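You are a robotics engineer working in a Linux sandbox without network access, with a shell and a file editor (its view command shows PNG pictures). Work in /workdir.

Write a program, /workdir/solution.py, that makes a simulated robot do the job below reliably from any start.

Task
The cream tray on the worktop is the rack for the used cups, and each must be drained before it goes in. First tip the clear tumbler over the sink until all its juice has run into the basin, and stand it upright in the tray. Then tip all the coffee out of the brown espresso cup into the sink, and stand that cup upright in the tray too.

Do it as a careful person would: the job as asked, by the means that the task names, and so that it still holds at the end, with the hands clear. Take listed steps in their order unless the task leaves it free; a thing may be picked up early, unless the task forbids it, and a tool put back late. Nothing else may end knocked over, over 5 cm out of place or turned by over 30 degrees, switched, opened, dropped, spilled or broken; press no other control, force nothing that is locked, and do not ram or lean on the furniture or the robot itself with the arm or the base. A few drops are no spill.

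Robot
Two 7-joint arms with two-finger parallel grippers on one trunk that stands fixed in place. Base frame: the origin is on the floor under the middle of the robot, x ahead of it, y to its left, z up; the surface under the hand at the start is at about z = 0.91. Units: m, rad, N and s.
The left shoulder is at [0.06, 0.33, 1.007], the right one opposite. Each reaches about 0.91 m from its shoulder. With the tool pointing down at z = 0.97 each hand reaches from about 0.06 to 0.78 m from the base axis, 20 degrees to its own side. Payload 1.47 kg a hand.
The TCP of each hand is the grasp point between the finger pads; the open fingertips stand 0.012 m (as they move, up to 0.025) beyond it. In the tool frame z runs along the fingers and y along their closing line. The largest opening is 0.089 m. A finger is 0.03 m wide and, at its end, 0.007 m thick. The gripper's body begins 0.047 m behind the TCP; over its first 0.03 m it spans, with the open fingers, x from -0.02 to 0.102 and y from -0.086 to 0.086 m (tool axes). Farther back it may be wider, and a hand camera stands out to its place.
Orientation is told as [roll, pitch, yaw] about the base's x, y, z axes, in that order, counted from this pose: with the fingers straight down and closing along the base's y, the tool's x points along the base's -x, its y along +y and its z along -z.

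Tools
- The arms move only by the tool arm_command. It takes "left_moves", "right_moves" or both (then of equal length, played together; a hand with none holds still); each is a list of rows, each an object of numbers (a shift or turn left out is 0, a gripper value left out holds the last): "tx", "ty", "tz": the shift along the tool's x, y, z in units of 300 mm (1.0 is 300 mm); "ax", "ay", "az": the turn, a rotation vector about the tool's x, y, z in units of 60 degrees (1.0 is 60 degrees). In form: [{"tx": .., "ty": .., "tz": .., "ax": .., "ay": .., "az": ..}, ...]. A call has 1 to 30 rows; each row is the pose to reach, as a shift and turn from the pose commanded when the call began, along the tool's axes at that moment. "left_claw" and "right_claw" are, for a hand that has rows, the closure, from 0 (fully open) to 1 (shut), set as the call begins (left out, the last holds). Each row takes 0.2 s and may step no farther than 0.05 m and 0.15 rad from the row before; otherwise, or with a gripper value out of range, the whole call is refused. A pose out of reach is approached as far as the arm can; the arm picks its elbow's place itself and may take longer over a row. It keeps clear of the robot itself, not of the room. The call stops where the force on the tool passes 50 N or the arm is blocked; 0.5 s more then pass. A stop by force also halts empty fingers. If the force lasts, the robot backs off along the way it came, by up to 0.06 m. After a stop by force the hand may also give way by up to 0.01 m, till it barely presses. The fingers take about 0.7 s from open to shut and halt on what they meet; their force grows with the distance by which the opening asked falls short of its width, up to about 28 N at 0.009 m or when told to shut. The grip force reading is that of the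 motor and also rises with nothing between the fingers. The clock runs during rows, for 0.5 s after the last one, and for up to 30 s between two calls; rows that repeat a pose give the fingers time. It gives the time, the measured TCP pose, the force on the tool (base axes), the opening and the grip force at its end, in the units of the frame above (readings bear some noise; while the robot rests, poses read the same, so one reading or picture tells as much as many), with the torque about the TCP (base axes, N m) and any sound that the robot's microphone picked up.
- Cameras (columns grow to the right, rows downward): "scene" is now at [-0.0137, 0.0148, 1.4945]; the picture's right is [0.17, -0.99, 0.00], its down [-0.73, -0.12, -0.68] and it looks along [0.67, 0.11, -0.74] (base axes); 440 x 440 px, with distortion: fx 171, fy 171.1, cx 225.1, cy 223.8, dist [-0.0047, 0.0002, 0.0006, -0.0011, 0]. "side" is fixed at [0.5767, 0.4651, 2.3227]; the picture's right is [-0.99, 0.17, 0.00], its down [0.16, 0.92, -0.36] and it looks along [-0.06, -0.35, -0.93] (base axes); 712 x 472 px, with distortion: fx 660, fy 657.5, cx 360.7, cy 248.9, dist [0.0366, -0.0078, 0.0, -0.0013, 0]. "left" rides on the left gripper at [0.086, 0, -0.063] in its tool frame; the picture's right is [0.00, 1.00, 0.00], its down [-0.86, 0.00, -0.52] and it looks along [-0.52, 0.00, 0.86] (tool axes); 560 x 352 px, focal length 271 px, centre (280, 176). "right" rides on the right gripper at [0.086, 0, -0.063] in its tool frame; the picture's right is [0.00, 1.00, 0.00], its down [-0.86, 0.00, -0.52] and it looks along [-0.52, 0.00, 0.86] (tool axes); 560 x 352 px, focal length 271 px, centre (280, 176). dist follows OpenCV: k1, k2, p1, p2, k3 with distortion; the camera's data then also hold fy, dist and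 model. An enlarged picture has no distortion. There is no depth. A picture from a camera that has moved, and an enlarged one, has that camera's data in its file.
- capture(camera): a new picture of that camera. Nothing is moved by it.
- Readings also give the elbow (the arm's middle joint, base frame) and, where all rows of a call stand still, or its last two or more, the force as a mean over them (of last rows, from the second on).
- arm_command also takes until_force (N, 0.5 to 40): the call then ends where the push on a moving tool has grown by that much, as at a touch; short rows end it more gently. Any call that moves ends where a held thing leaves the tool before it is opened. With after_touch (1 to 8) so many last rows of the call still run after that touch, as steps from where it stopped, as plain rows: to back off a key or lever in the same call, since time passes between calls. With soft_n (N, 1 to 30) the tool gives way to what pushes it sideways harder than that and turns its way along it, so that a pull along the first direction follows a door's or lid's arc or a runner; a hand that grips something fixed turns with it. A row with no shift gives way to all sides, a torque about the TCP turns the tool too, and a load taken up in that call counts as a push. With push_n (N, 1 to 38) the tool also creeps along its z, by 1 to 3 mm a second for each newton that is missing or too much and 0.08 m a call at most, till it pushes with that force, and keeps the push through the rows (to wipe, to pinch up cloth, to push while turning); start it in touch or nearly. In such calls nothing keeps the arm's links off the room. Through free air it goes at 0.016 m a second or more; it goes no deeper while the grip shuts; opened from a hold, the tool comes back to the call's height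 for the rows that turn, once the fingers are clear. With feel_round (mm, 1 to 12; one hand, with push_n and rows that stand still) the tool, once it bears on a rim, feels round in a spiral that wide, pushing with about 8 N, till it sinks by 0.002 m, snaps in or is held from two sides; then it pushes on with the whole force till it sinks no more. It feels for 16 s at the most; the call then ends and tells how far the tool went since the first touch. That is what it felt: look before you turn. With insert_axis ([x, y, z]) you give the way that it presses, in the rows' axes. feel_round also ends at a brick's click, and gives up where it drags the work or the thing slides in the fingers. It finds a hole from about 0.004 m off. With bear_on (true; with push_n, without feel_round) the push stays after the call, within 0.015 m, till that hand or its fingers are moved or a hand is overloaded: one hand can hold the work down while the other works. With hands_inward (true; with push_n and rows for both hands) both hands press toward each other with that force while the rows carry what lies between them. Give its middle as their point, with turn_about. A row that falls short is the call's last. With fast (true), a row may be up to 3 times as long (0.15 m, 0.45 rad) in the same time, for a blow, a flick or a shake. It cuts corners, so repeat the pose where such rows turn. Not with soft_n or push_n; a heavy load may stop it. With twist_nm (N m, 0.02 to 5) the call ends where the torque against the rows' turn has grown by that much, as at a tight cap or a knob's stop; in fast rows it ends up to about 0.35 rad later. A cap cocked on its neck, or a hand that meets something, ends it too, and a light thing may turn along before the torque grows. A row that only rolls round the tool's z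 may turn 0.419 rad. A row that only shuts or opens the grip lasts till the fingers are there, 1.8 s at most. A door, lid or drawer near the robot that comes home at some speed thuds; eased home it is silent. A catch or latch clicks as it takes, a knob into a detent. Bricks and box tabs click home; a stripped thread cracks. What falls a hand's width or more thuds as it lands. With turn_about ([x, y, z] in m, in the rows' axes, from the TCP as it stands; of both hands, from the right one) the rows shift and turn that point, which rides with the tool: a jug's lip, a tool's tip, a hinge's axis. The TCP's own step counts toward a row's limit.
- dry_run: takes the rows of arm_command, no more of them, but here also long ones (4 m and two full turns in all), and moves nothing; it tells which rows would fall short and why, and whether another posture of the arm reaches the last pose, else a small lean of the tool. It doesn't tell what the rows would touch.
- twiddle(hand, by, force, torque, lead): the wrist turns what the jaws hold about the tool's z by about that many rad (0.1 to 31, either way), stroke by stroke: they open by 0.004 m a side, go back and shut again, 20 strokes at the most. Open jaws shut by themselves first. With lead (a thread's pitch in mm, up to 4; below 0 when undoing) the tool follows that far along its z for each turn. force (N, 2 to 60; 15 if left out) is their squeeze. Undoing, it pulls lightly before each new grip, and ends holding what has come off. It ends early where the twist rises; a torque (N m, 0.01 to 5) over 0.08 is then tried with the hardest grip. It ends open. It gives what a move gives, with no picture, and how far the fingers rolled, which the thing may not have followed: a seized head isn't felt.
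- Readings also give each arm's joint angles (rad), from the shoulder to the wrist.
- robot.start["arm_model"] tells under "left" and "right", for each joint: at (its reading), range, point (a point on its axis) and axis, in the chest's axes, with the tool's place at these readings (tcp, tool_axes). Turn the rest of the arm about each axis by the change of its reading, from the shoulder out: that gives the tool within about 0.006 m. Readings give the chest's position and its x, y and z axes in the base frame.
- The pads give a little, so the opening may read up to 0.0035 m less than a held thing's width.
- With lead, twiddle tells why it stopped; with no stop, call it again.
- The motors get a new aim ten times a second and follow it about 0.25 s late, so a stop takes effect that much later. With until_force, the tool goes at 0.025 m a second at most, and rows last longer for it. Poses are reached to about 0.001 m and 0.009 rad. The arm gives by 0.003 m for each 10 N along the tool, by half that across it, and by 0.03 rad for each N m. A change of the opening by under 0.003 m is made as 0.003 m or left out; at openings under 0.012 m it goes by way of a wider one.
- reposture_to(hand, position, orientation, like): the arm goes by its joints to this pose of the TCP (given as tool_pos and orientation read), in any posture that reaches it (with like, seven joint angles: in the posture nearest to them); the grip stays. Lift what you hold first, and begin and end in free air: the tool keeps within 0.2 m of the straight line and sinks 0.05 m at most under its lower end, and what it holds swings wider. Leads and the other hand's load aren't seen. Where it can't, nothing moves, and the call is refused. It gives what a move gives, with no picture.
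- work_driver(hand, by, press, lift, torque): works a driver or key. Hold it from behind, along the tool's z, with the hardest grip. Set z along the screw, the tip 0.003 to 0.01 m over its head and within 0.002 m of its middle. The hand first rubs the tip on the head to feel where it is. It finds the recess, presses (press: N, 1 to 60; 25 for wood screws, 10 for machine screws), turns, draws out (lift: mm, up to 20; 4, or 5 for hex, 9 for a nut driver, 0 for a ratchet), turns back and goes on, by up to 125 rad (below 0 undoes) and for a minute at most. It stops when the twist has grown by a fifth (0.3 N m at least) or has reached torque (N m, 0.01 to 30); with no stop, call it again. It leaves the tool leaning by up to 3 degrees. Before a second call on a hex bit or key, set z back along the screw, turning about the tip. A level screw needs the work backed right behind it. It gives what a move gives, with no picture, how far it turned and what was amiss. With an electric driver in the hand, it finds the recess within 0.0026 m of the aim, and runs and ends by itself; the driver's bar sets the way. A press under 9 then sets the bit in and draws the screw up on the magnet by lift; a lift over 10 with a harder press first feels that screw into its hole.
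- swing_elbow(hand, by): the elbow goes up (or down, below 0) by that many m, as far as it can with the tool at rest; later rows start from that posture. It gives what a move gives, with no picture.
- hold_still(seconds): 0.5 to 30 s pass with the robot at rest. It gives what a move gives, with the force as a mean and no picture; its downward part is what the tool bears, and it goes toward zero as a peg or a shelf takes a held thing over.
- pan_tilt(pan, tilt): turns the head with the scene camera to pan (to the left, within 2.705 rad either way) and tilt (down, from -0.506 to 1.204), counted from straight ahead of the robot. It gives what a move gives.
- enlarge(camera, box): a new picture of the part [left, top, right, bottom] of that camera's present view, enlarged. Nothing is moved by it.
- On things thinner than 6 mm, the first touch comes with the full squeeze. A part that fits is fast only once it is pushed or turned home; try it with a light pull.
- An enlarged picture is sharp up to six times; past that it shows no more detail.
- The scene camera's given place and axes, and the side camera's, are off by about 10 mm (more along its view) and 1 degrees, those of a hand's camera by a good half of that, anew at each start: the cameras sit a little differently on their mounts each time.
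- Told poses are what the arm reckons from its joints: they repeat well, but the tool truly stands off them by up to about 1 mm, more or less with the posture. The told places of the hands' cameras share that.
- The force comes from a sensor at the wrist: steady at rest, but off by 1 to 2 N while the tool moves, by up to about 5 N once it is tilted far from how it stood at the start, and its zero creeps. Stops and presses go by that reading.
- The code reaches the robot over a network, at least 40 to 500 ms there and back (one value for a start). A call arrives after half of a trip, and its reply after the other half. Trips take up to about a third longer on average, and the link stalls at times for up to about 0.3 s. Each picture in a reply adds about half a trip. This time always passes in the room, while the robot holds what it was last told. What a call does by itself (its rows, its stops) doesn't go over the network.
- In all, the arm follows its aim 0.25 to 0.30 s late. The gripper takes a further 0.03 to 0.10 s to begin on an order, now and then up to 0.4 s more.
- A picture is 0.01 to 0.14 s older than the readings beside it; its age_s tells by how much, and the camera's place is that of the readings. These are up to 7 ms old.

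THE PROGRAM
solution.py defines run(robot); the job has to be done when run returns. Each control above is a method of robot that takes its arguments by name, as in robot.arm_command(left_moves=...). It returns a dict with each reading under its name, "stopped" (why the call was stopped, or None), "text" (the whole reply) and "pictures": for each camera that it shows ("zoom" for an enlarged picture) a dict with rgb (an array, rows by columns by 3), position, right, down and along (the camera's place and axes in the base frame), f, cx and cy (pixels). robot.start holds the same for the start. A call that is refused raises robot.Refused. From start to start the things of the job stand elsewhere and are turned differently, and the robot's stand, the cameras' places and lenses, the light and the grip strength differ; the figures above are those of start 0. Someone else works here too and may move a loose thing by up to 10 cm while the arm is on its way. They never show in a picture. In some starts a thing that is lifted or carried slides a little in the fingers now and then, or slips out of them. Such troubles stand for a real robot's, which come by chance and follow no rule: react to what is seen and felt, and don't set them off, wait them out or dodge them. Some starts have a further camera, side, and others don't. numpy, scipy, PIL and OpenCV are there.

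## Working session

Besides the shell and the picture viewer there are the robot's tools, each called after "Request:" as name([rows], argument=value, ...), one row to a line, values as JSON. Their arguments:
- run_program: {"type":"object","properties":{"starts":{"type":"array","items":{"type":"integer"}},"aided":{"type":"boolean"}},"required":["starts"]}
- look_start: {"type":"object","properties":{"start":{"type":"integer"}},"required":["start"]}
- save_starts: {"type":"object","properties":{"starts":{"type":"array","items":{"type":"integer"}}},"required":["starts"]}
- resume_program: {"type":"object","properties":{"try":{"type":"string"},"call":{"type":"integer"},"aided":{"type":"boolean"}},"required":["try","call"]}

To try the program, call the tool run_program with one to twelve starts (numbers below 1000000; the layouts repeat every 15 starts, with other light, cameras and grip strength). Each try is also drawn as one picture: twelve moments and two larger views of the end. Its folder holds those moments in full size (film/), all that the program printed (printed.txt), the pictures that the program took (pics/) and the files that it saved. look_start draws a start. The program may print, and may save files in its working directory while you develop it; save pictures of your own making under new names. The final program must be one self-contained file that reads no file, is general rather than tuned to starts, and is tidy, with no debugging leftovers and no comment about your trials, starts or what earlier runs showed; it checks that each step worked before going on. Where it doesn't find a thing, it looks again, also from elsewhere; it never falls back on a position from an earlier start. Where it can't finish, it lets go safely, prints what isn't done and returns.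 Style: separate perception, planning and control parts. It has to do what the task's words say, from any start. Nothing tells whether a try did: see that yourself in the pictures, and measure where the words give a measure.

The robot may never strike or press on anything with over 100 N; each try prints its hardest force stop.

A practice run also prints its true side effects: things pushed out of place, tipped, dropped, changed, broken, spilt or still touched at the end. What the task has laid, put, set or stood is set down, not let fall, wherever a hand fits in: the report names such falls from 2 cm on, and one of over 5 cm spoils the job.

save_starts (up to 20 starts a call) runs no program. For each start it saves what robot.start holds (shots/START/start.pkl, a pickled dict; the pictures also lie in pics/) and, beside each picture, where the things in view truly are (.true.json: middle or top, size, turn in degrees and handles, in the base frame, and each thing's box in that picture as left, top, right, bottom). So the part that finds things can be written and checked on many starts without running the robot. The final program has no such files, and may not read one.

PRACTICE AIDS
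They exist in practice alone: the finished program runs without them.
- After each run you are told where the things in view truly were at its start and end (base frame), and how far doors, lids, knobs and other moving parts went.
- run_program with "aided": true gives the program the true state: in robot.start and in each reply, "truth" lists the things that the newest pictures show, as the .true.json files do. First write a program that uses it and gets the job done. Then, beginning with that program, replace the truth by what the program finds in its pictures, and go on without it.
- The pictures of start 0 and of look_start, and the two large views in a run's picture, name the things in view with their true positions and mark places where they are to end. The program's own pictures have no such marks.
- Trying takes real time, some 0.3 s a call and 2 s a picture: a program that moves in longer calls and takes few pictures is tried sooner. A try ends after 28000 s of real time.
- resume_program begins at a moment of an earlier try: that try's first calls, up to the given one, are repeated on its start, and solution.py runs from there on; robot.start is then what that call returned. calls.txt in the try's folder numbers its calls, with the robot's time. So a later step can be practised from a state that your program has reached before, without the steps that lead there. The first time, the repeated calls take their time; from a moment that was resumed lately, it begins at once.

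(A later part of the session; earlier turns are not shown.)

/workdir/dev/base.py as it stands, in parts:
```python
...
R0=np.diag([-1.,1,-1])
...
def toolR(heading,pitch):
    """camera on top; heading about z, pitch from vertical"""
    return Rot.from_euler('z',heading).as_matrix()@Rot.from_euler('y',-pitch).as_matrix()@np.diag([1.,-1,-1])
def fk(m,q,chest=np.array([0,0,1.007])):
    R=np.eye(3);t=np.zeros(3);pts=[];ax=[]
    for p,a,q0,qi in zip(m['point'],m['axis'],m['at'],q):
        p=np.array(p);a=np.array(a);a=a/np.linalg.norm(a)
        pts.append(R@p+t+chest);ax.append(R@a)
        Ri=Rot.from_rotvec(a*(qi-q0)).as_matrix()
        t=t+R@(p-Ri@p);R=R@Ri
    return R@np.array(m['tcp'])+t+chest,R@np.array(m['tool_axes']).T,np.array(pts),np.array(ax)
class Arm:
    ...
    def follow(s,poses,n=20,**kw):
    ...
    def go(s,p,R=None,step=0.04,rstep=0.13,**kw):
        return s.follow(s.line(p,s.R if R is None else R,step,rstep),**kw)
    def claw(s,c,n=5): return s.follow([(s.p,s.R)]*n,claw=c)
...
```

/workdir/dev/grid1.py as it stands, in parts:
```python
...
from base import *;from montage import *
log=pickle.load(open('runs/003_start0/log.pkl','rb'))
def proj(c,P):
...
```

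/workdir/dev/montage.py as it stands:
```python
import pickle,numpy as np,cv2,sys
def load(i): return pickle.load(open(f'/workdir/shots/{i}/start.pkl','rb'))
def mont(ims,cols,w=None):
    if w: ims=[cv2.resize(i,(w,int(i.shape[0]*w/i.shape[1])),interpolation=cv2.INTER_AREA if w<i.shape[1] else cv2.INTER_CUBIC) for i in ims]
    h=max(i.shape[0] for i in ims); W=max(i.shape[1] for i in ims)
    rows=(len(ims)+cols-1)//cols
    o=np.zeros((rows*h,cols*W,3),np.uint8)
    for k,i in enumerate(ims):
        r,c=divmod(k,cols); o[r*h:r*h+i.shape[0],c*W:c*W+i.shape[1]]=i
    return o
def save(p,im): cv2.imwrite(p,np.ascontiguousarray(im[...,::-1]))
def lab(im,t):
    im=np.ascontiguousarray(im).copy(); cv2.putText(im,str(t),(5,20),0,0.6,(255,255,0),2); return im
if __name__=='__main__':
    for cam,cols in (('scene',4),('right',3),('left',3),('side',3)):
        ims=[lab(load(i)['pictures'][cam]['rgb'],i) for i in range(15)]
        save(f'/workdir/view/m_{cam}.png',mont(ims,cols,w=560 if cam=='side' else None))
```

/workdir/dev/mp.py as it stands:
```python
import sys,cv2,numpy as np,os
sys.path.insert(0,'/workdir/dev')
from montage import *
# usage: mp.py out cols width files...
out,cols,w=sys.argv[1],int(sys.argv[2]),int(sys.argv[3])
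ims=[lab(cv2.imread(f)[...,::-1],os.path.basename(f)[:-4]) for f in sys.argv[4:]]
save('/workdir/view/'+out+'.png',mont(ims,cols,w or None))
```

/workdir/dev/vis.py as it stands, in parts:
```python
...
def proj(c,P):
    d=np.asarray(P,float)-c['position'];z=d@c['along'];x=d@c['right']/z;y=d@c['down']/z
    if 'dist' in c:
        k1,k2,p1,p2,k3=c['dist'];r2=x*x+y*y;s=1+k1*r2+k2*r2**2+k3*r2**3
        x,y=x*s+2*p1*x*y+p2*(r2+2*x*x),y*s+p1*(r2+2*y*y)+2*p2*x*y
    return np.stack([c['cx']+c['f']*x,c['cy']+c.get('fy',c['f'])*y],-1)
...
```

```bash
cd /workdir; python3 - <<'E'
import sys;sys.path.insert(0,'/workdir/dev')
from vis import *
for i in range(35):
    s=load(i);print(i,len(s['pictures']),s['left_tool_pos'],s['right_tool_pos'],s['right_orientation'],s['right_joint angles'][2],s['right_elbow'][2], end=' | ' if i%2==0 else '\n')
E
cat > dev/exp3.py <<'E'
def things(r):
    T={}
    for t in r['truth']:
        n=t['name']
        if n=='espresso cup': n='white' if abs(t['yaw']-90)<0.6 and t['centre'][1]<-0.3 else 'cup'
        T[n]=t
    return T
def Rz(a): return Rot.from_euler('z',a).as_matrix()
def run(robot):
    L=Arm(robot,'left');A=Arm(robot,'right')
    log=[];T=things(robot.start)
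    def snap(tag,cam,box=None):
        r=robot.capture(camera=cam) if box is None else robot.enlarge(camera=cam,box=[int(b) for b in box])
        t=things(r);T.update(t)
        print('  snap',tag,cam,[(k,v['centre'],v['tilt'],v['yaw']) for k,v in t.items() if k in('tumbler','cup','bread tray')])
        log.append((tag,r,A.last,L.last)); return r
    print(robot.start['truth'][0])
    sk=np.array(T['sink bowl']['centre'])
    L.go([sk[0]-0.3,sk[1]+0.2,1.15],Rz(-0.8)@Rot.from_euler('y',-0.35).as_matrix()@R0)
    A.go([0.40,-0.22,1.25])
    R=A.R
    A.follow([(A.p,R@Rz(k*np.pi/8)) for k in range(1,9)],n=8)
    A.go([0.50,-0.22,1.22],toolR(0,0.6));snap('survey','right')
    tray=T['bread tray'];ty=np.radians(tray['yaw']);u=np.array([np.cos(ty),np.sin(ty),0])
    if u@[1,-1,0]<0:u=-u
    for name,H,d,s,sign in (('tumbler',0.092,0.026,0.005,1),('cup',0.058,0.018,0.002,-1)):
        th=np.radians(45);hd=0.2
        c=np.array(T[name]['centre'])
        if name=='cup':
            y=np.radians(T[name]['yaw']);c=c-0.01*np.array([np.cos(y),np.sin(y),0]);hd=(y+0.6)%np.pi-0.6
            hd=np.clip(hd,-0.2,2.0) if hd<2.3 else -0.3
            hd=hd-np.clip(hd-0.5,-0.3,0.3)
        G=toolR(hd,th);g=np.array([c[0]-s*np.cos(hd),c[1]-s*np.sin(hd),0.91+H-d])
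        A.go(g-0.08*G[:,2]+[0,0,0.06],G);A.go(g-0.08*G[:,2],G);snap('pre','right')
        c2=np.array(T[name]['centre'])
        if name=='cup': c2=c2-0.01*np.array([np.cos(y),np.sin(y),0])
        g[:2]+=(c2-c)[:2]
        A.go(g-0.08*G[:,2],G)
        A.go(g,G,step=0.015);snap('at','right');A.claw(1,4);snap('held','right')
        A.go(g+[0,0,0.1],G,step=0.015);snap('lift','right')
        P=np.array([sk[0]-0.07,sk[1]-0.085,1.01]);ph=np.arctan2(P[1]+0.33,P[0]-0.06)
        A.go([P[0],P[1],g[2]+0.1],toolR(ph,th),step=0.025);A.go(P,step=0.02);snap('over','right');snap('over','left')
        def pose(rho,phi): return (P+[0,0,0.07*(np.degrees(phi)-45)/30],toolR(ph,phi)@Rz(rho))
        path=[pose(np.radians(r),np.radians(45+30*max(0,(r-100)/60))) for r in np.arange(4,161,4)]
        for k in range(0,40,5):
            A.follow(path[k:k+5]);a=A.R@[np.sin(th),0,-np.cos(th)];print('   tilt',np.degrees(np.arccos(a[2])))
            if k>=10: snap('pour','left');snap('pour','right')
        r=robot.hold_still(seconds=1.5);print(r['text'])
        A.follow(path[::-1][1::2]+[pose(0,th)]);snap('back','right');snap('back','left')
        A.go([P[0],P[1],g[2]+0.1])
        snap('t','scene');tray=T['bread tray']
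        q=np.array(tray['centre'])+u*0.065*sign;hd=0.1
        q=np.array([q[0]-s*np.cos(hd),q[1]-s*np.sin(hd),g[2]+0.007])
        A.go([q[0],q[1],g[2]+0.1],toolR(hd,th),step=0.03);snap('above','right')
        A.go(q+[0,0,0.015],step=0.02);r=A.go(q-[0,0,0.015],step=0.004,until_force=3);snap('down','right')
        A.claw(0,4);snap('rel','right');A.go(A.p-0.07*A.R[:,2],step=0.02);A.go(A.p+[0,0,0.1]);snap('done','right')
    pickle.dump(log,open('log.pkl','wb'))
E
cat dev/base.py dev/exp3.py > solution.py
```

```text
0 4 [0.3149, 0.0599, 1.2543] [0.3256, -0.217, 1.2306] [0.0, 0.002, 0.002] -0.419 1.2821 | 1 4 [0.3624, 0.1483, 1.2447] [0.335, -0.2024, 1.2002] [0.0, 0.0, 0.002] -0.45 1.28
2 4 [0.3, 0.1133, 1.2696] [0.4261, -0.2481, 1.1915] [0.0, 0.0, 0.0] -0.897 1.257 | 3 4 [0.3583, 0.1579, 1.2339] [0.2782, -0.1567, 1.2815] [-0.002, 0.002, 0.004] -0.154 1.2971
4 4 [0.3649, 0.1416, 1.1972] [0.3547, -0.1663, 1.191] [0.0, 0.0, 0.0] -0.435 1.292 | 5 4 [0.3091, 0.0839, 1.2734] [0.3363, -0.2003, 1.2654] [0.0, 0.0, 0.001] -0.564 1.2882
6 4 [0.3142, 0.0619, 1.2758] [0.3479, -0.1804, 1.1911] [0.0, 0.002, -0.002] -0.456 1.287 | 7 4 [0.3561, 0.1632, 1.1876] [0.3428, -0.189, 1.2324] [0.0, 0.0, 0.0] -0.466 1.29
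8 4 [0.3088, 0.0855, 1.2735] [0.3135, -0.2347, 1.2481] [0.0, 0.0, 0.002] -0.433 1.2779 | 9 4 [0.3575, 0.1603, 1.1836] [0.3602, -0.1523, 1.2617] [0.002, 0.0, 0.002] -0.351 1.303
10 4 [0.3178, 0.0418, 1.1603] [0.3231, -0.2217, 1.234] [0.0, -0.001, 0.0] -0.415 1.2811 | 11 4 [0.3702, 0.1283, 1.2031] [0.347, -0.1814, 1.2411] [0.002, -0.002, 0.002] -0.501 1.2932
12 4 [0.371, 0.1252, 1.1887] [0.3495, -0.1752, 1.2673] [0.002, 0.0, 0.003] -0.557 1.2971 | 13 4 [0.3512, 0.1736, 1.2688] [0.3477, -0.1803, 1.2206] [0.0, 0.0, 0.0] -0.463 1.291
14 4 [0.3856, 0.0683, 1.1922] [0.3403, -0.1936, 1.2095] [0.0, 0.0, 0.0] -0.457 1.2849 | 15 4 [0.3655, 0.1415, 1.2372] [0.3581, -0.1596, 1.1807] [0.0, 0.0, 0.0] -0.436 1.2928
16 4 [0.3599, 0.1546, 1.2147] [0.331, -0.2099, 1.1824] [0.0, 0.001, 0.002] -0.426 1.2749 | 17 4 [0.3671, 0.1367, 1.2507] [0.3546, -0.166, 1.2229] [0.0, 0.0, 0.0] -0.428 1.2971
18 4 [0.3056, 0.0969, 1.2471] [0.3638, -0.1457, 1.191] [0.0, 0.0, 0.0] -0.426 1.297 | 19 4 [0.3149, 0.0592, 1.2398] [0.429, -0.2399, 1.1839] [0.0, 0.0, 0.0] -0.909 1.2611
20 4 [0.3184, 0.0367, 1.1601] [0.2874, -0.6596, 1.1824] [0.0, 0.0, 0.0] -0.358 1.3042 | 21 4 [0.3151, 0.0563, 1.2226] [0.3379, -0.1965, 1.2504] [-0.001, 0.0, 0.002] -0.478 1.2912
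22 4 [0.3086, 0.087, 1.2477] [0.3386, -0.1963, 1.1987] [-0.001, 0.002, 0.0] -0.428 1.2836 | 23 4 [0.3828, 0.0812, 1.1859] [0.3366, -0.2006, 1.1915] [-0.003, 0.0, 0.0] -0.426 1.2809
24 4 [0.3643, 0.1431, 1.2465] [0.3528, -0.1699, 1.2555] [0.002, 0.0, 0.0] -0.482 1.2991 | 25 4 [0.3107, 0.0785, 1.2541] [0.4026, -0.2876, 1.23] [0.0, 0.0, 0.0] -0.806 1.2618
26 4 [0.2964, 0.1215, 1.2766] [0.3383, -0.1967, 1.1832] [0.0, 0.0, -0.002] -0.449 1.279 | 27 4 [0.3114, 0.0727, 1.2403] [0.362, -0.1481, 1.2584] [0.0, 0.0, 0.003] -0.412 1.303
28 4 [0.3433, 0.1905, 1.2481] [0.359, -0.1565, 1.2341] [0.0, -0.002, -0.002] -0.503 1.2981 | 29 4 [0.3832, 0.0806, 1.1958] [0.3416, -0.1915, 1.2443] [0.0, 0.0, 0.003] -0.489 1.291
30 4 [0.3638, 0.1436, 1.2352] [0.3237, -0.2206, 1.2786] [0.0, -0.002, 0.002] -0.494 1.2881 | 31 4 [0.3058, 0.0953, 1.2692] [0.326, -0.2168, 1.2711] [0.0, 0.0, 0.0] -0.553 1.283
32 4 [0.31, 0.0815, 1.2558] [0.3571, -0.1608, 1.2584] [0.0, 0.0, 0.0] -0.415 1.302 | 33 4 [0.3691, 0.1305, 1.1988] [0.3622, -0.1488, 1.2587] [0.0, 0.0, 0.0] -0.3 1.3042
34 4 [0.3756, 0.1102, 1.2351] [0.3487, -0.1785, 1.1924] [0.0, -0.002, -0.002] -0.45 1.2879 | 
```

Request:
run_program(starts=[0], aided=true)

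```text
start 0: the program crashed; ended at 48 s after 41 calls; force stops 0; side effects: water glass tipped; water glass is still touched; picture: runs/005_start0/film.png
truly, at the start (base frame, m): tumbler middle [0.383, -0.214, 0.956], turned -18.0 degrees; sink bowl middle [0.583, 0.3, 0.752], turned -90.0 degrees; bread tray middle [0.692, -0.204, 0.93], turned 0.0 degrees; espresso cup middle [0.398, -0.002, 0.939], turned 170.0 degrees; espresso cup middle [0.339, -0.411, 0.939], turned 90.0 degrees; kettle lid middle [0.621, -0.535, 1.125], turned to -0.0 degrees (shut 0.0, open 82.0)
truly, at the end (base frame, m): tumbler middle [0.526, 0.233, 1.083], turned 87.0 degrees; sink bowl middle [0.583, 0.3, 0.752], turned -90.0 degrees; bread tray middle [0.692, -0.204, 0.93], turned 0.0 degrees; espresso cup middle [0.398, -0.002, 0.939], turned 170.0 degrees; tap spout middle [0.739, 0.3, 1.182], turned to 0.0 degrees (shut 0.0, open 60.0); tap lever middle [0.817, 0.241, 0.982], turned to -0.0 degrees (shut 0.0, open 40.0); soap dispenser pump middle [0.79, -0.04, 1.068], slid to -0.0 (shut 0.0, open 0.013); soap dispenser middle [0.79, -0.05, 0.978], turned -90.0 degrees; plug middle [0.811, 0.49, 0.926], turned -90.0 degrees
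truly, parts that move: kettle lid turns from 0 (shut) to 82 (open) degrees: -0 at the start, -0 to -0 on the way, -0 at the end; soap dispenser pump slides from 0 (shut) to 13 (open) mm: -0 at the start, -0 to -0 on the way, -0 at the end; top drawer slides from 0 (shut) to 475 (open) mm: 0 at the start, 0 to 0 on the way, 0 at the end; kettle switch turns from 0 (shut) to 14 (open) degrees: 0 at the start, 0 to 0 on the way, 0 at the end; second drawer slides from 0 (shut) to 475 (open) mm: 0 at the start, 0 to 0 on the way, 0 at the end; tap spout turns from 0 (shut) to 60 (open) degrees: 0 at the start, 0 to 0 on the way, 0 at the end; tap lever turns from 0 (shut) to 40 (open) degrees: -0 at the start, -0 to -0 on the way, -0 at the end
F [0.4, -0.4, -3.9] gap 0.0772 27.2 stop None
   tilt 101.07467615313584
  snap pour left [('tumbler', [0.524, 0.234, 1.055], 98, 38.0), ('bread tray', [0.692, -0.204, 0.93], 0, 0.0), ('cup', [0.398, -0.002, 0.939], 0, 170.0)]
  snap pour right [('tumbler', [0.524, 0.234, 1.054], 98, 37.0), ('bread tray', [0.692, -0.204, 0.93], 0, 0.0), ('cup', [0.398, -0.002, 0.939], 0, 170.0)]
right t 44.5 p [0.5131 0.2141 1.0807] err 0.0011 0.003 q [0.154, 0.599, 1.059, 1.916, 0.602, -0.641, 1.829] F [0.5, -0.5, -3.7] gap 0.0772 27.0 stop None
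   tilt 117.31030007432358
  snap pour left [('tumbler', [0.526, 0.233, 1.083], 113, 87.0), ('bread tray', [0.692, -0.204, 0.93], 0, 0.0), ('cup', [0.398, -0.002, 0.939], 0, 170.0)]
  snap pour right [('tumbler', [0.526, 0.233, 1.083], 113, 87.0), ('bread tray', [0.692, -0.204, 0.93], 0, 0.0), ('cup', [0.398, -0.002, 0.939], 0, 170.0)]
time: 47.4
left_tool_pos: [0.283, 0.4995, 1.15]
left_orientation: [-0.002, -0.349, -0.798]
left_wrist_force: [-0.2, 0.8, 0.5]
left_mean force: [-0.16, 0.84, 0.52]
left_wrist_torque: [-0.1, -0.01, -0.02]
left_finger_gap: 0.0889
left_grip_force: 0.1
left_joint angles: [1.721, -1.73, -0.192, 1.939, -0.88, 2.519, -3.039]
left_elbow: [0.1141, 0.623, 1.0111]
right_tool_pos: [0.5133, 0.2141, 1.0804]
right_orientation: [-0.901, -1.134, 1.826]
right_wrist_force: [0.5, -0.5, -3.8]
right_mean force: [0.52, -0.53, -3.8]
right_wrist_torque: [0.1, -0.07, 0.12]
right_finger_gap: 0.0772
right_grip_force: 27.5
right_joint angles: [0.155, 0.599, 1.058, 1.915, 0.602, -0.639, 1.829]
right_elbow: [0.2371, -0.2561, 1.2349]
chest position: [0.0002, 0.0, 1.0071]
chest axes: [[1.0, 0.0, 0.0], [0.0, 1.0, 0.0], [0.0, 0.0, 1.0]]
head pan, tilt: [0.166, 0.827]
Traceback (most recent call last):
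  File "solution.py", line 98, in run
    A.follow(path[::-1][1::2]+[pose(0,th)]);snap('back','right');snap('back','left')
    ~~~~~~~~^^^^^^^^^^^^^^^^^^^^^^^^^^^^^^^
  File "solution.py", line 34, in follow
    r=s.robot.arm_command(**{s.h+'_moves':s.rows(ch)},**kw); s.last=r
Refused: row 2 steps farther than a row can; nothing moved
```

```bash
cd /workdir; grep -v '^left_\|^right_\|^chest\|^head' runs/005_start0/printed.txt | sed "s/('bread tray.*//" | cut -c1-190 | grep -v 'snap pour left' | head -48; P=runs/005_start0/pics; ls $P/*.png | xargs -n1 basename | tr '\n' ' '; python3 dev/mp.py a 4 440 $(ls $P/*.png | grep -v 000_)
```

```text
{'name': 'tumbler', 'centre': [0.383, -0.214, 0.956], 'size': [0.08, 0.078, 0.092], 'yaw': -18.0, 'tilt': 0, 'foot_top_z': [0.91, 1.002]}
left t 3.1 p [0.2846 0.499  1.1492] err 0.0020 0.004 q [1.723, -1.737, -0.192, 1.943, -0.881, 2.515, -3.037] F [-0.2, 0.4, 0.9] gap 0.0889 0.0 stop None
right t 4.3 p [ 0.3996 -0.2203  1.25  ] err 0.0005 0.002 q [1.171, -0.291, -0.627, 1.426, -0.182, 1.951, -2.648] F [0.1, 0.4, -0.2] gap 0.0889 0.1 stop None
right t 6.7 p [ 0.3999 -0.2202  1.2497] err 0.0004 0.006 q [0.698, -0.227, -0.297, 1.426, -0.072, 1.937, 0.384] F [0.0, 0.3, -0.2] gap 0.0889 0.1 stop None
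right t 8.4 p [ 0.4998 -0.2205  1.2203] err 0.0006 0.003 q [0.667, -0.476, -0.241, 1.977, -0.389, 1.094, 0.508] F [0.1, -0.4, -0.4] gap 0.0889 0.0 stop None
  snap survey right [('tumbler', [0.383, -0.214, 0.956], 0, -18.0), 
right t 10.8 p [ 0.3225 -0.2261  1.0929] err 0.0004 0.005 q [0.682, -1.386, -0.082, 2.862, -0.478, 0.965, 0.567] F [0.1, -0.2, -0.5] gap 0.0889 0.1 stop None
right t 11.9 p [ 0.3228 -0.2266  1.0329] err 0.0005 0.005 q [0.641, -1.477, -0.11, 3.053, -0.511, 0.867, 0.581] F [0.1, -0.2, -0.7] gap 0.0889 0.1 stop None
  snap pre right [('tumbler', [0.383, -0.214, 0.956], 0, -18.0), 
right t 13.2 p [ 0.3228 -0.2266  1.0331] err 0.0007 0.005 q [0.641, -1.477, -0.11, 3.051, -0.511, 0.867, 0.581] F [0.1, -0.3, -0.6] gap 0.0889 0.0 stop None
right t 15.2 p [ 0.3783 -0.2152  0.9756] err 0.0005 0.003 q [0.456, -1.018, -0.188, 3.084, -0.721, 0.347, 0.686] F [0.0, -0.2, -1.0] gap 0.0889 0.0 stop None
  snap at right [('tumbler', [0.383, -0.214, 0.956], 0, -18.0), 
right t 17.4 p [ 0.3781 -0.2152  0.9757] err 0.0004 0.004 q [0.456, -1.021, -0.188, 3.087, -0.721, 0.346, 0.684] F [-0.2, -0.2, -0.7] gap 0.0775 27.8 stop None
  snap held right [('tumbler', [0.383, -0.214, 0.956], 0, -18.0), 
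right t 19.9 p [ 0.3777 -0.2156  1.0765] err 0.0009 0.002 q [0.609, -1.119, -0.164, 2.838, -0.548, 0.703, 0.569] F [0.2, -0.3, -3.9] gap 0.0775 27.9 stop None
  snap lift right [('tumbler', [0.383, -0.214, 1.057], 0, -18.0), 
right t 25.0 p [0.513  0.215  1.0755] err 0.0005 0.005 q [0.942, 0.302, -0.07, 1.709, 0.051, 0.346, -0.04] F [0.3, -0.4, -4.2] gap 0.0775 27.8 stop None
right t 26.5 p [0.5139 0.2146 1.0097] err 0.0010 0.003 q [0.923, 0.37, -0.049, 1.806, 0.063, 0.178, -0.052] F [0.4, -0.3, -3.9] gap 0.0775 27.9 stop None
  snap over right [('tumbler', [0.517, 0.219, 0.99], 0, 21.0), 
  snap over left [('tumbler', [0.517, 0.219, 0.99], 0, 21.0), 
right t 28.9 p [0.5138 0.2149 1.0101] err 0.0008 0.001 q [0.995, 0.374, -0.12, 1.803, 0.15, 0.182, 0.236] F [0.2, -0.3, -4.2] gap 0.0775 27.7 stop None
   tilt 14.106044260566415
right t 30.6 p [0.5129 0.2151 1.0103] err 0.0003 0.008 q [1.079, 0.377, -0.206, 1.801, 0.223, 0.188, 0.534] F [0.4, -0.2, -3.7] gap 0.0775 27.7 stop None
   tilt 27.99089071778283
right t 32.4 p [0.5128 0.2148 1.0092] err 0.0008 0.004 q [1.134, 0.384, -0.264, 1.798, 0.321, 0.194, 0.812] F [0.1, -0.4, -4.4] gap 0.0775 27.6 stop None
   tilt 41.40962210927085
  snap pour right [('tumbler', [0.512, 0.228, 0.994], 42, -16.0), 
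right t 34.8 p [0.5126 0.2148 1.0099] err 0.0005 0.004 q [1.211, 0.393, -0.346, 1.792, 0.393, 0.206, 1.11] F [0.3, -0.3, -4.4] gap 0.0775 27.5 stop None
   tilt 54.068041679649724
  snap pour right [('tumbler', [0.513, 0.23, 0.996], 54, -26.0), 
right t 37.2 p [0.5134 0.2149 1.0096] err 0.0006 0.003 q [1.262, 0.403, -0.4, 1.784, 0.489, 0.215, 1.384] F [0.7, -0.4, -4.1] gap 0.0775 28.1 stop None
   tilt 65.59550266211437
  snap pour right [('tumbler', [0.514, 0.233, 0.999], 66, -38.0), 
right t 39.6 p [0.5132 0.2143 1.0333] err 0.0007 0.005 q [1.189, 0.363, -0.255, 1.847, 0.742, -0.014, 1.47] F [0.7, -0.6, -4.2] gap 0.0775 27.1 stop None
   tilt 83.34066567379848
  snap pour right [('tumbler', [0.518, 0.234, 1.028], 83, -24.0), 
right t 42.1 p [0.5137 0.2144 1.0561] err 0.0011 0.006 q [0.508, 0.41, 0.599, 1.855, 0.88, -0.353, 1.468] F [0.4, -0.4, -3.9] gap 0.0772 27.2 stop None
   tilt 101.07467615313584
  snap pour right [('tumbler', [0.524, 0.234, 1.054], 98, 37.0), 
right t 44.5 p [0.5131 0.2141 1.0807] err 0.0011 0.003 q [0.154, 0.599, 1.059, 1.916, 0.602, -0.641, 1.829] F [0.5, -0.5, -3.7] gap 0.0772 27.0 stop None
   tilt 117.31030007432358
  snap pour right [('tumbler', [0.526, 0.233, 1.083], 113, 87.0), 
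time: 47.4
Traceback (most recent call last):
000_left.png 000_right.png 000_scene.png 000_side.png 006_right.png 010_right.png 013_right.png 016_right.png 018_right.png 022_right.png 023_left.png 028_left.png 029_right.png 031_left.png 032_right.png 035_left.png 036_right.png 038_left.png 039_right.png 041_left.png 043_right.png 045_left.png 046_right.png 
```

View /workdir/view/a.png

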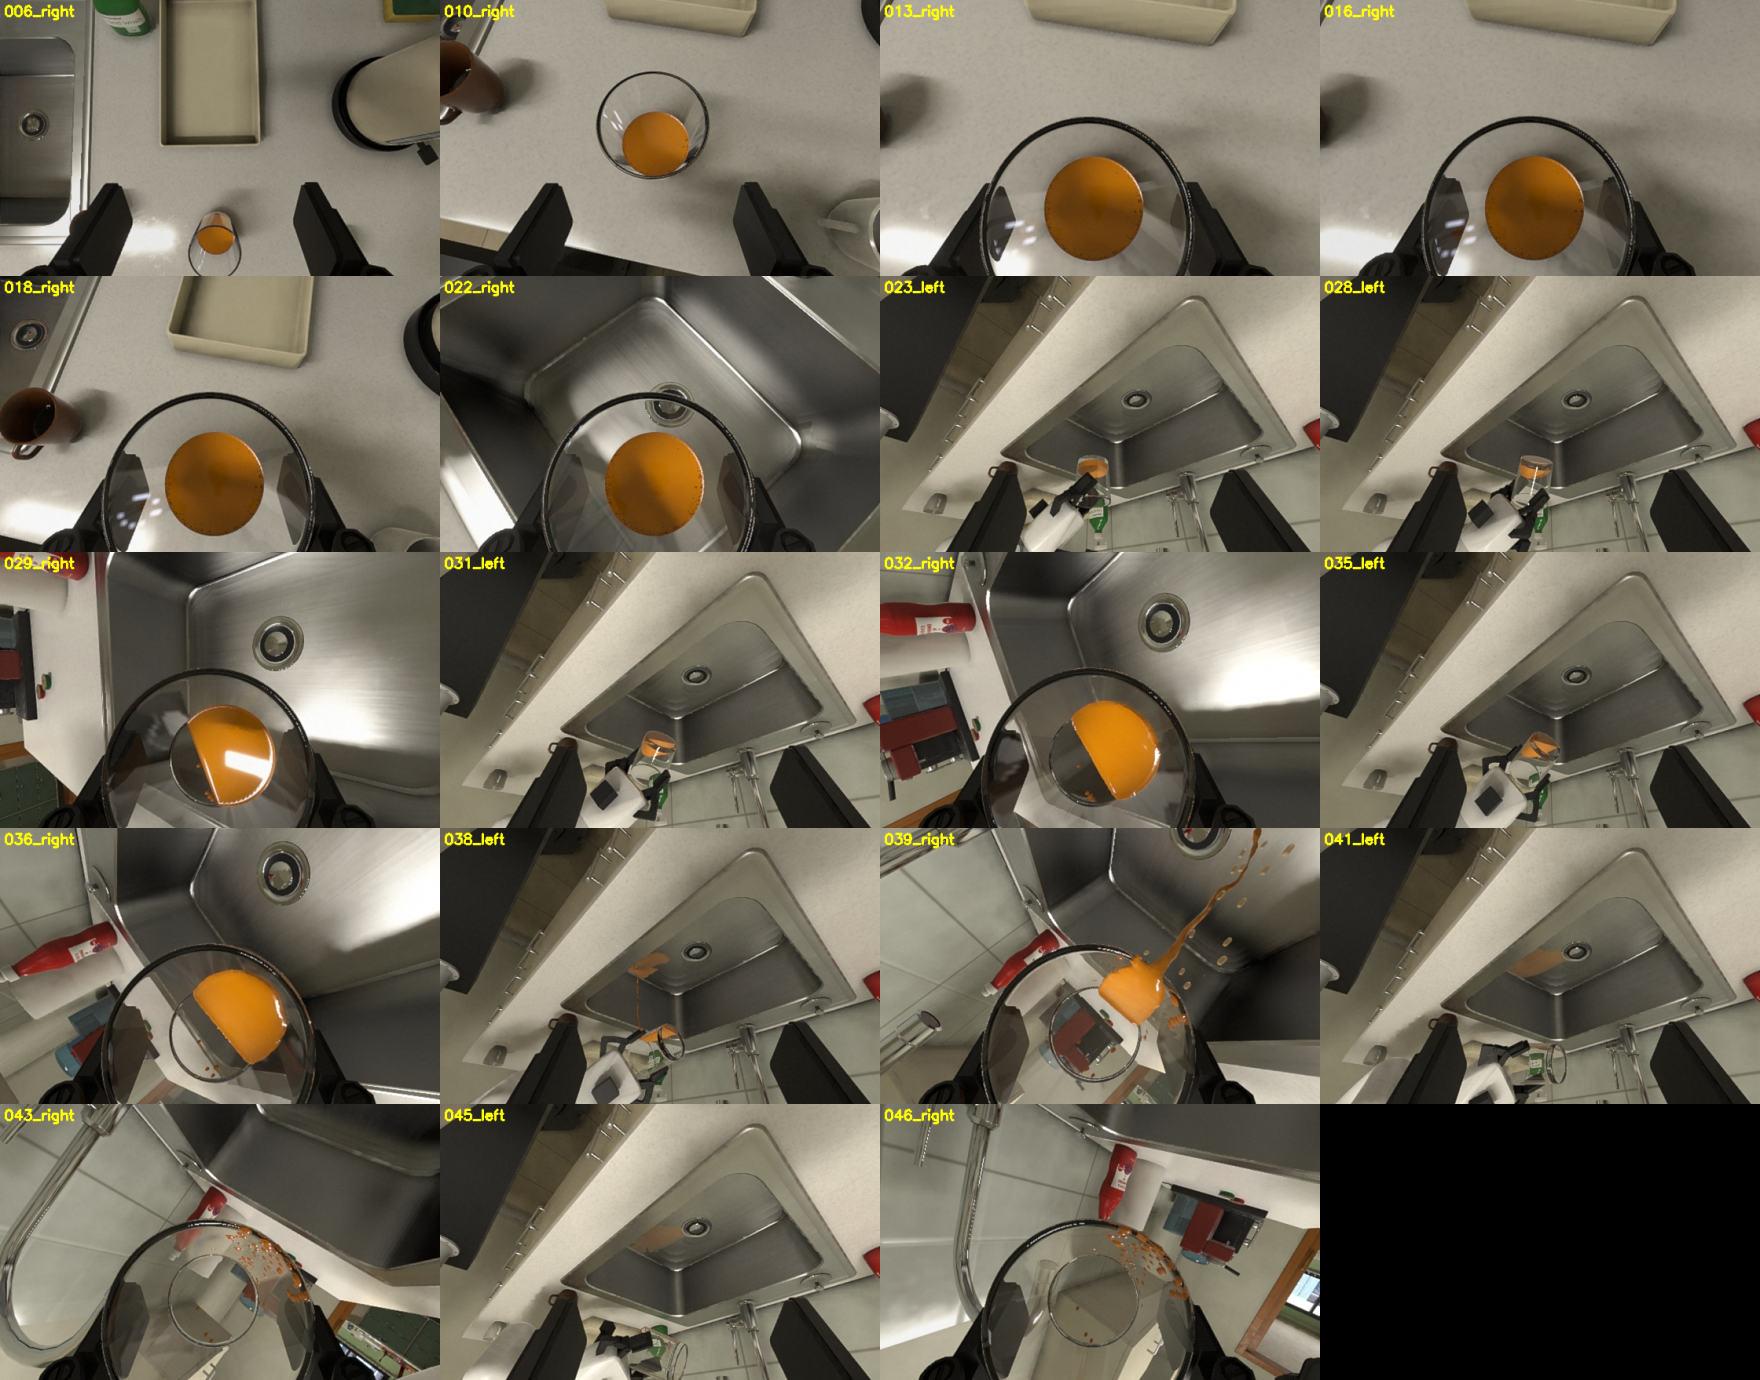

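```bash
cd /workdir; cat > dev/links.py <<'E'
from vis import *
def spheres(m,q):
    P,R,pts,ax=fk(m,q)
    S=[]
    el,w=pts[3],pts[5];w7=pts[6]-R[:,2]*0.097
    for t in np.linspace(0,1,5): S.append((pts[1]+(pts[2]-pts[1])*t,0.06))
    for t in np.linspace(0,1,6): S.append((el+(w-el)*t,0.055))
    for s in(-1,1): S.append((w+s*ax[5]*0.06,0.05 if s>0 else 0.02)); S.append((el+s*ax[3]*0.06,0.055 if s>0 else 0.02))
    S+= [(w7,0.05),(w7+R[:,2]*0.05,0.045)]
    return S
def draw(c,m,q,im,k=1):
    for p,r in spheres(m,q):
        u=proj(c,p)*k;z=(p-c['position'])@c['along']
        if z>0.1: cv2.circle(im,tuple(map(int,u)),int(k*r*c['f']/np.sqrt(z*z-r*r)),(255,0,0),1)
ims=[]
for i in (2,3,13):
    s=load(i);c=s['pictures']['side'];im=c['rgb'].copy()
    for h in('left','right'): draw(c,s['arm_model'][h],s[h+'_joint angles'],im)
    ims.append(im)
m=load(0)['arm_model']['right']
for run,tags in(('002',('p45','top')),('003',('top',))):
    for tag,r,rl,ll in pickle.load(open(f'runs/{run}_start0/log.pkl','rb')):
        if tag in tags and 'scene' in r['pictures']:
            c=r['pictures']['scene'];im=cv2.resize(c['rgb'],None,fx=2,fy=2);draw(c,m,rl['right_joint angles'],im,2);ims.append(im[200:672,168:])
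save('view/a.png',mont(ims,2))
E
cd /workdir; PYTHONPATH=dev python3 dev/links.py
```

```text
Traceback (most recent call last):
  File "/workdir/dev/links.py", line 1, in <module>
    from vis import *
  File "/workdir/dev/vis.py", line 2, in <module>
    from base import *;from montage import *
                       ^^^^^^^^^^^^^^^^^^^^^
  File "/workdir/dev/montage.py", line 1, in <module>
    import pickle,numpy as np,cv2,sys
ModuleNotFoundError: No module named 'cv2'
```

View /workdir/view/a.png

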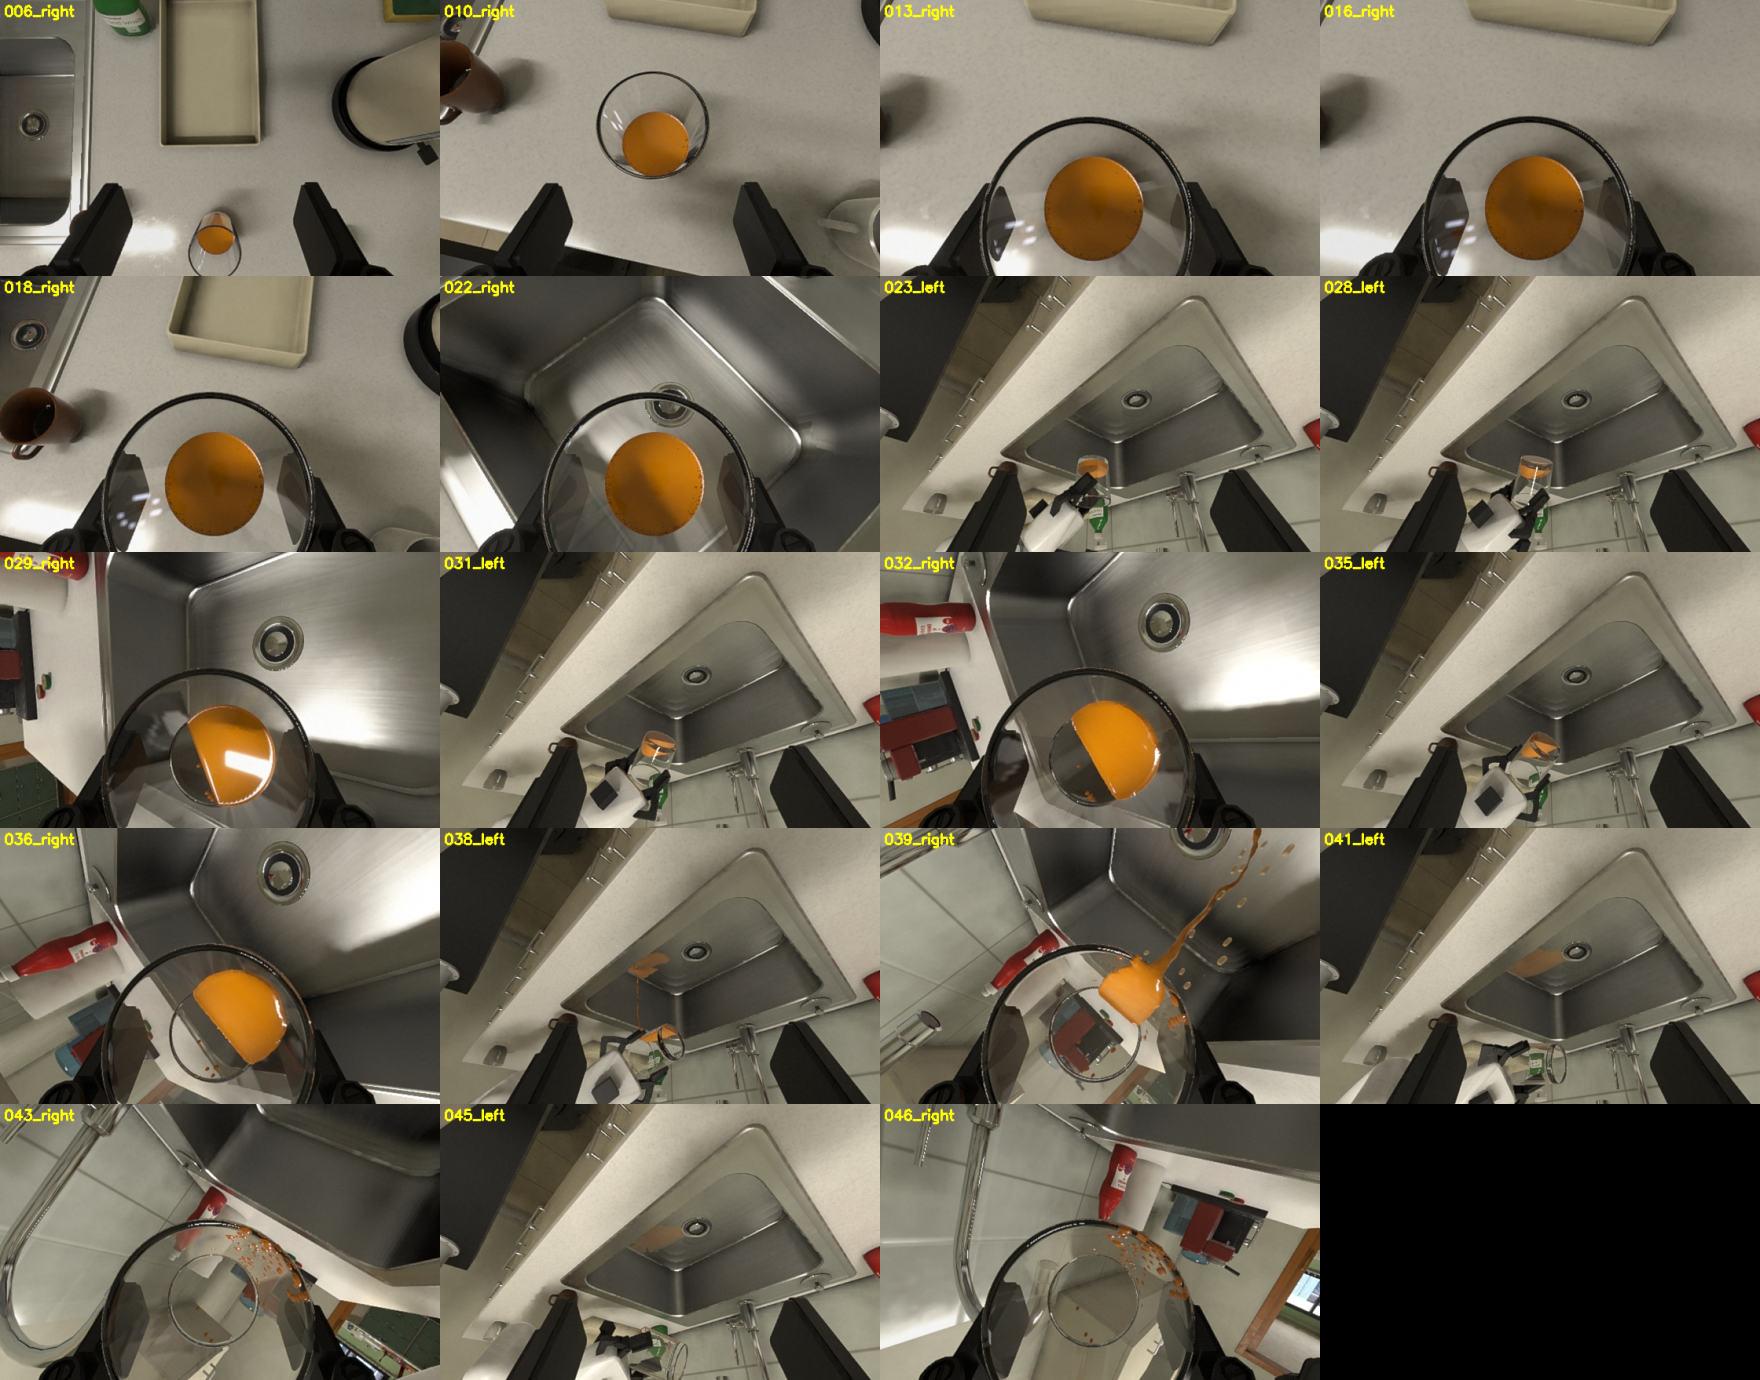

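```bash
cd /workdir; python3 dev/links.py && echo ok
```

```text
ok
```

View /workdir/view/a.png

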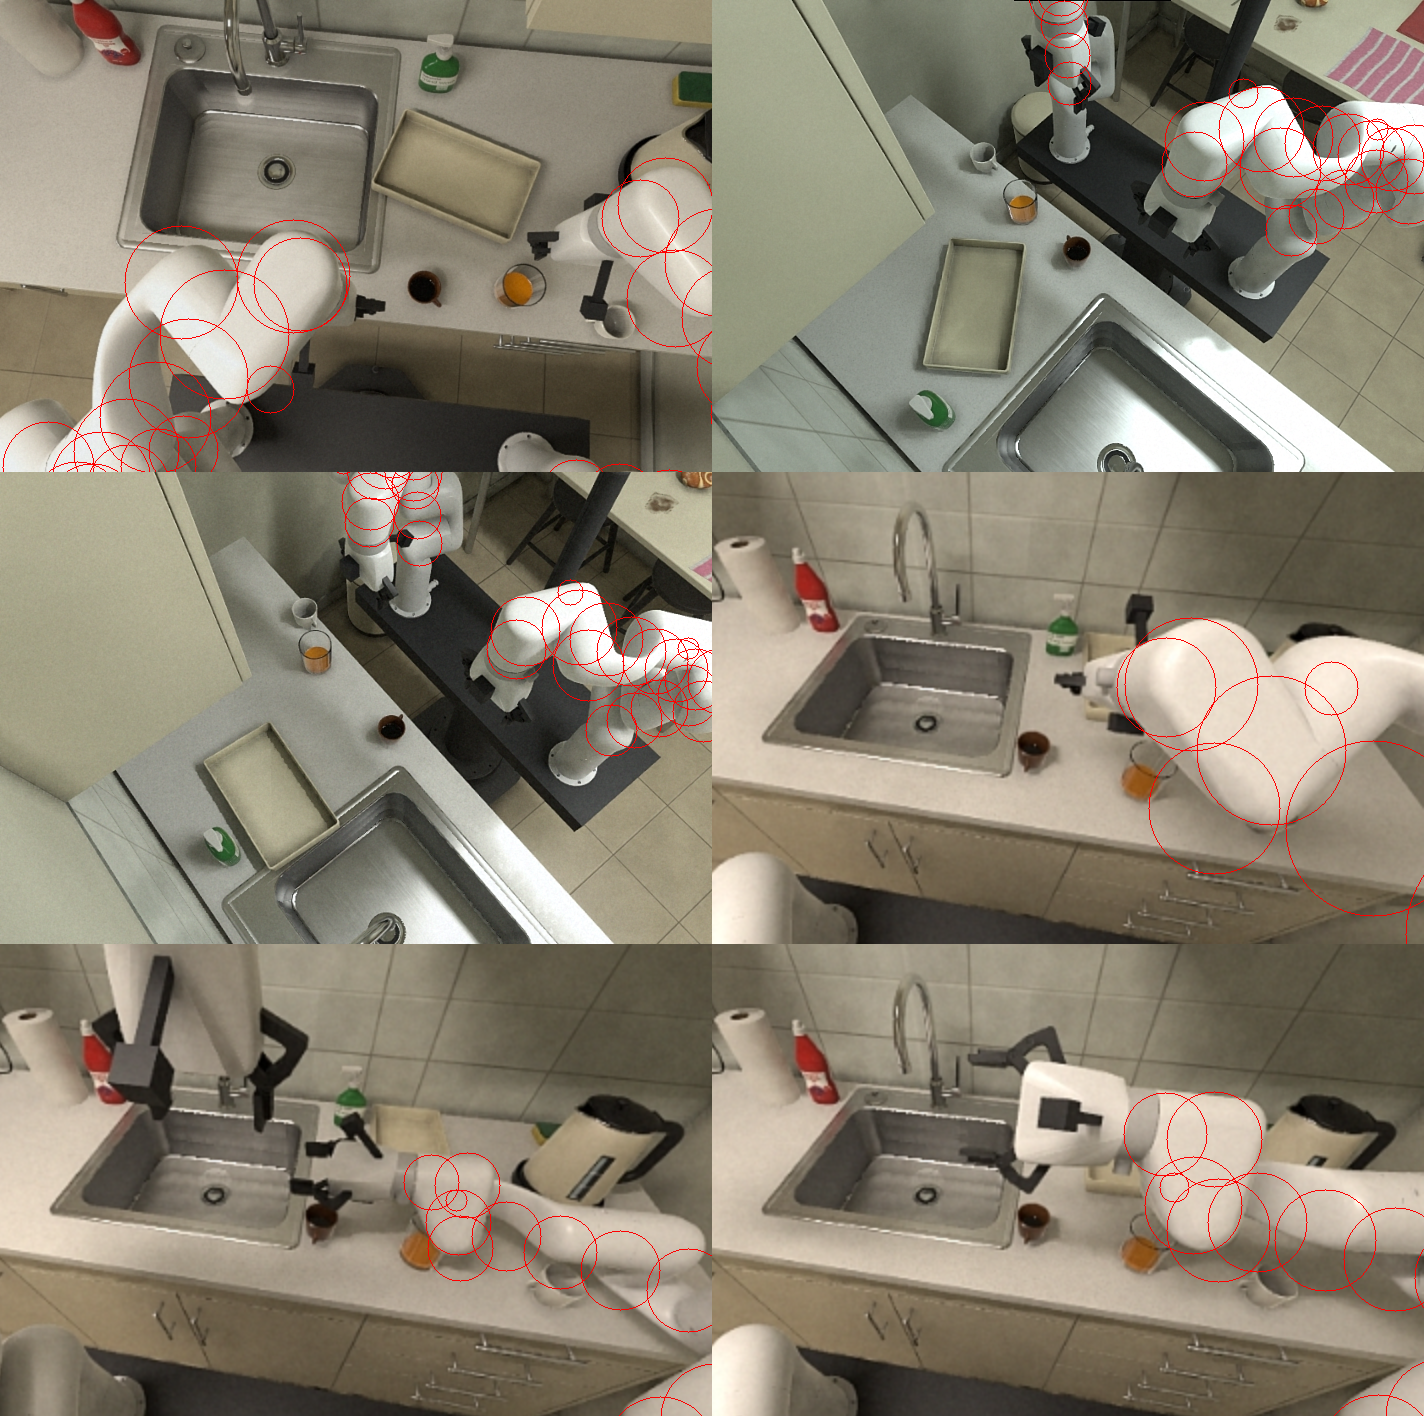

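```bash
cd /workdir; python3 - <<'E'
import sys;sys.path.insert(0,'/workdir/dev')
from vis import *
log=pickle.load(open('runs/005_start0/pics/006_right.json'.replace('005_start0/pics/006_right.json','003_start0/log.pkl'),'rb'))
im=cv2.imread('runs/005_start0/pics/010_right.png')[...,::-1]
s=load(8)['pictures']['left']['rgb']
g=lambda x:(255*(x/255.)**0.6).astype(np.uint8)
out=[]
for I in (im,s):
    crop=cv2.resize(g(I[205:352,20:540]),None,fx=3,fy=3,interpolation=cv2.INTER_CUBIC)
    c={'position':np.array([0.086,0,-0.063]),'right':np.array([0,1.,0]),'down':np.array([-0.856,0,-0.517]),'along':np.array([-0.517,0,0.856]),'f':271,'cx':280,'cy':176}
    for sg in(-1,1):
        P=np.array([[.015,.0515,-.03],[.015,.0515,.012],[.015,.0445,.012],[-.015,.0445,.012],[-.015,.0445,-.03]])*[1,sg,1]
        uv=(proj(c,P)-[20,205])*3
        cv2.polylines(crop,[uv.astype(np.int32)],False,(255,0,0),1)
    out.append(crop)
save('view/a.png',mont(out,1))
# cupboard corner by triangulation across scene pictures (room frame = base - sink)
E
```

```text
(no output)
```

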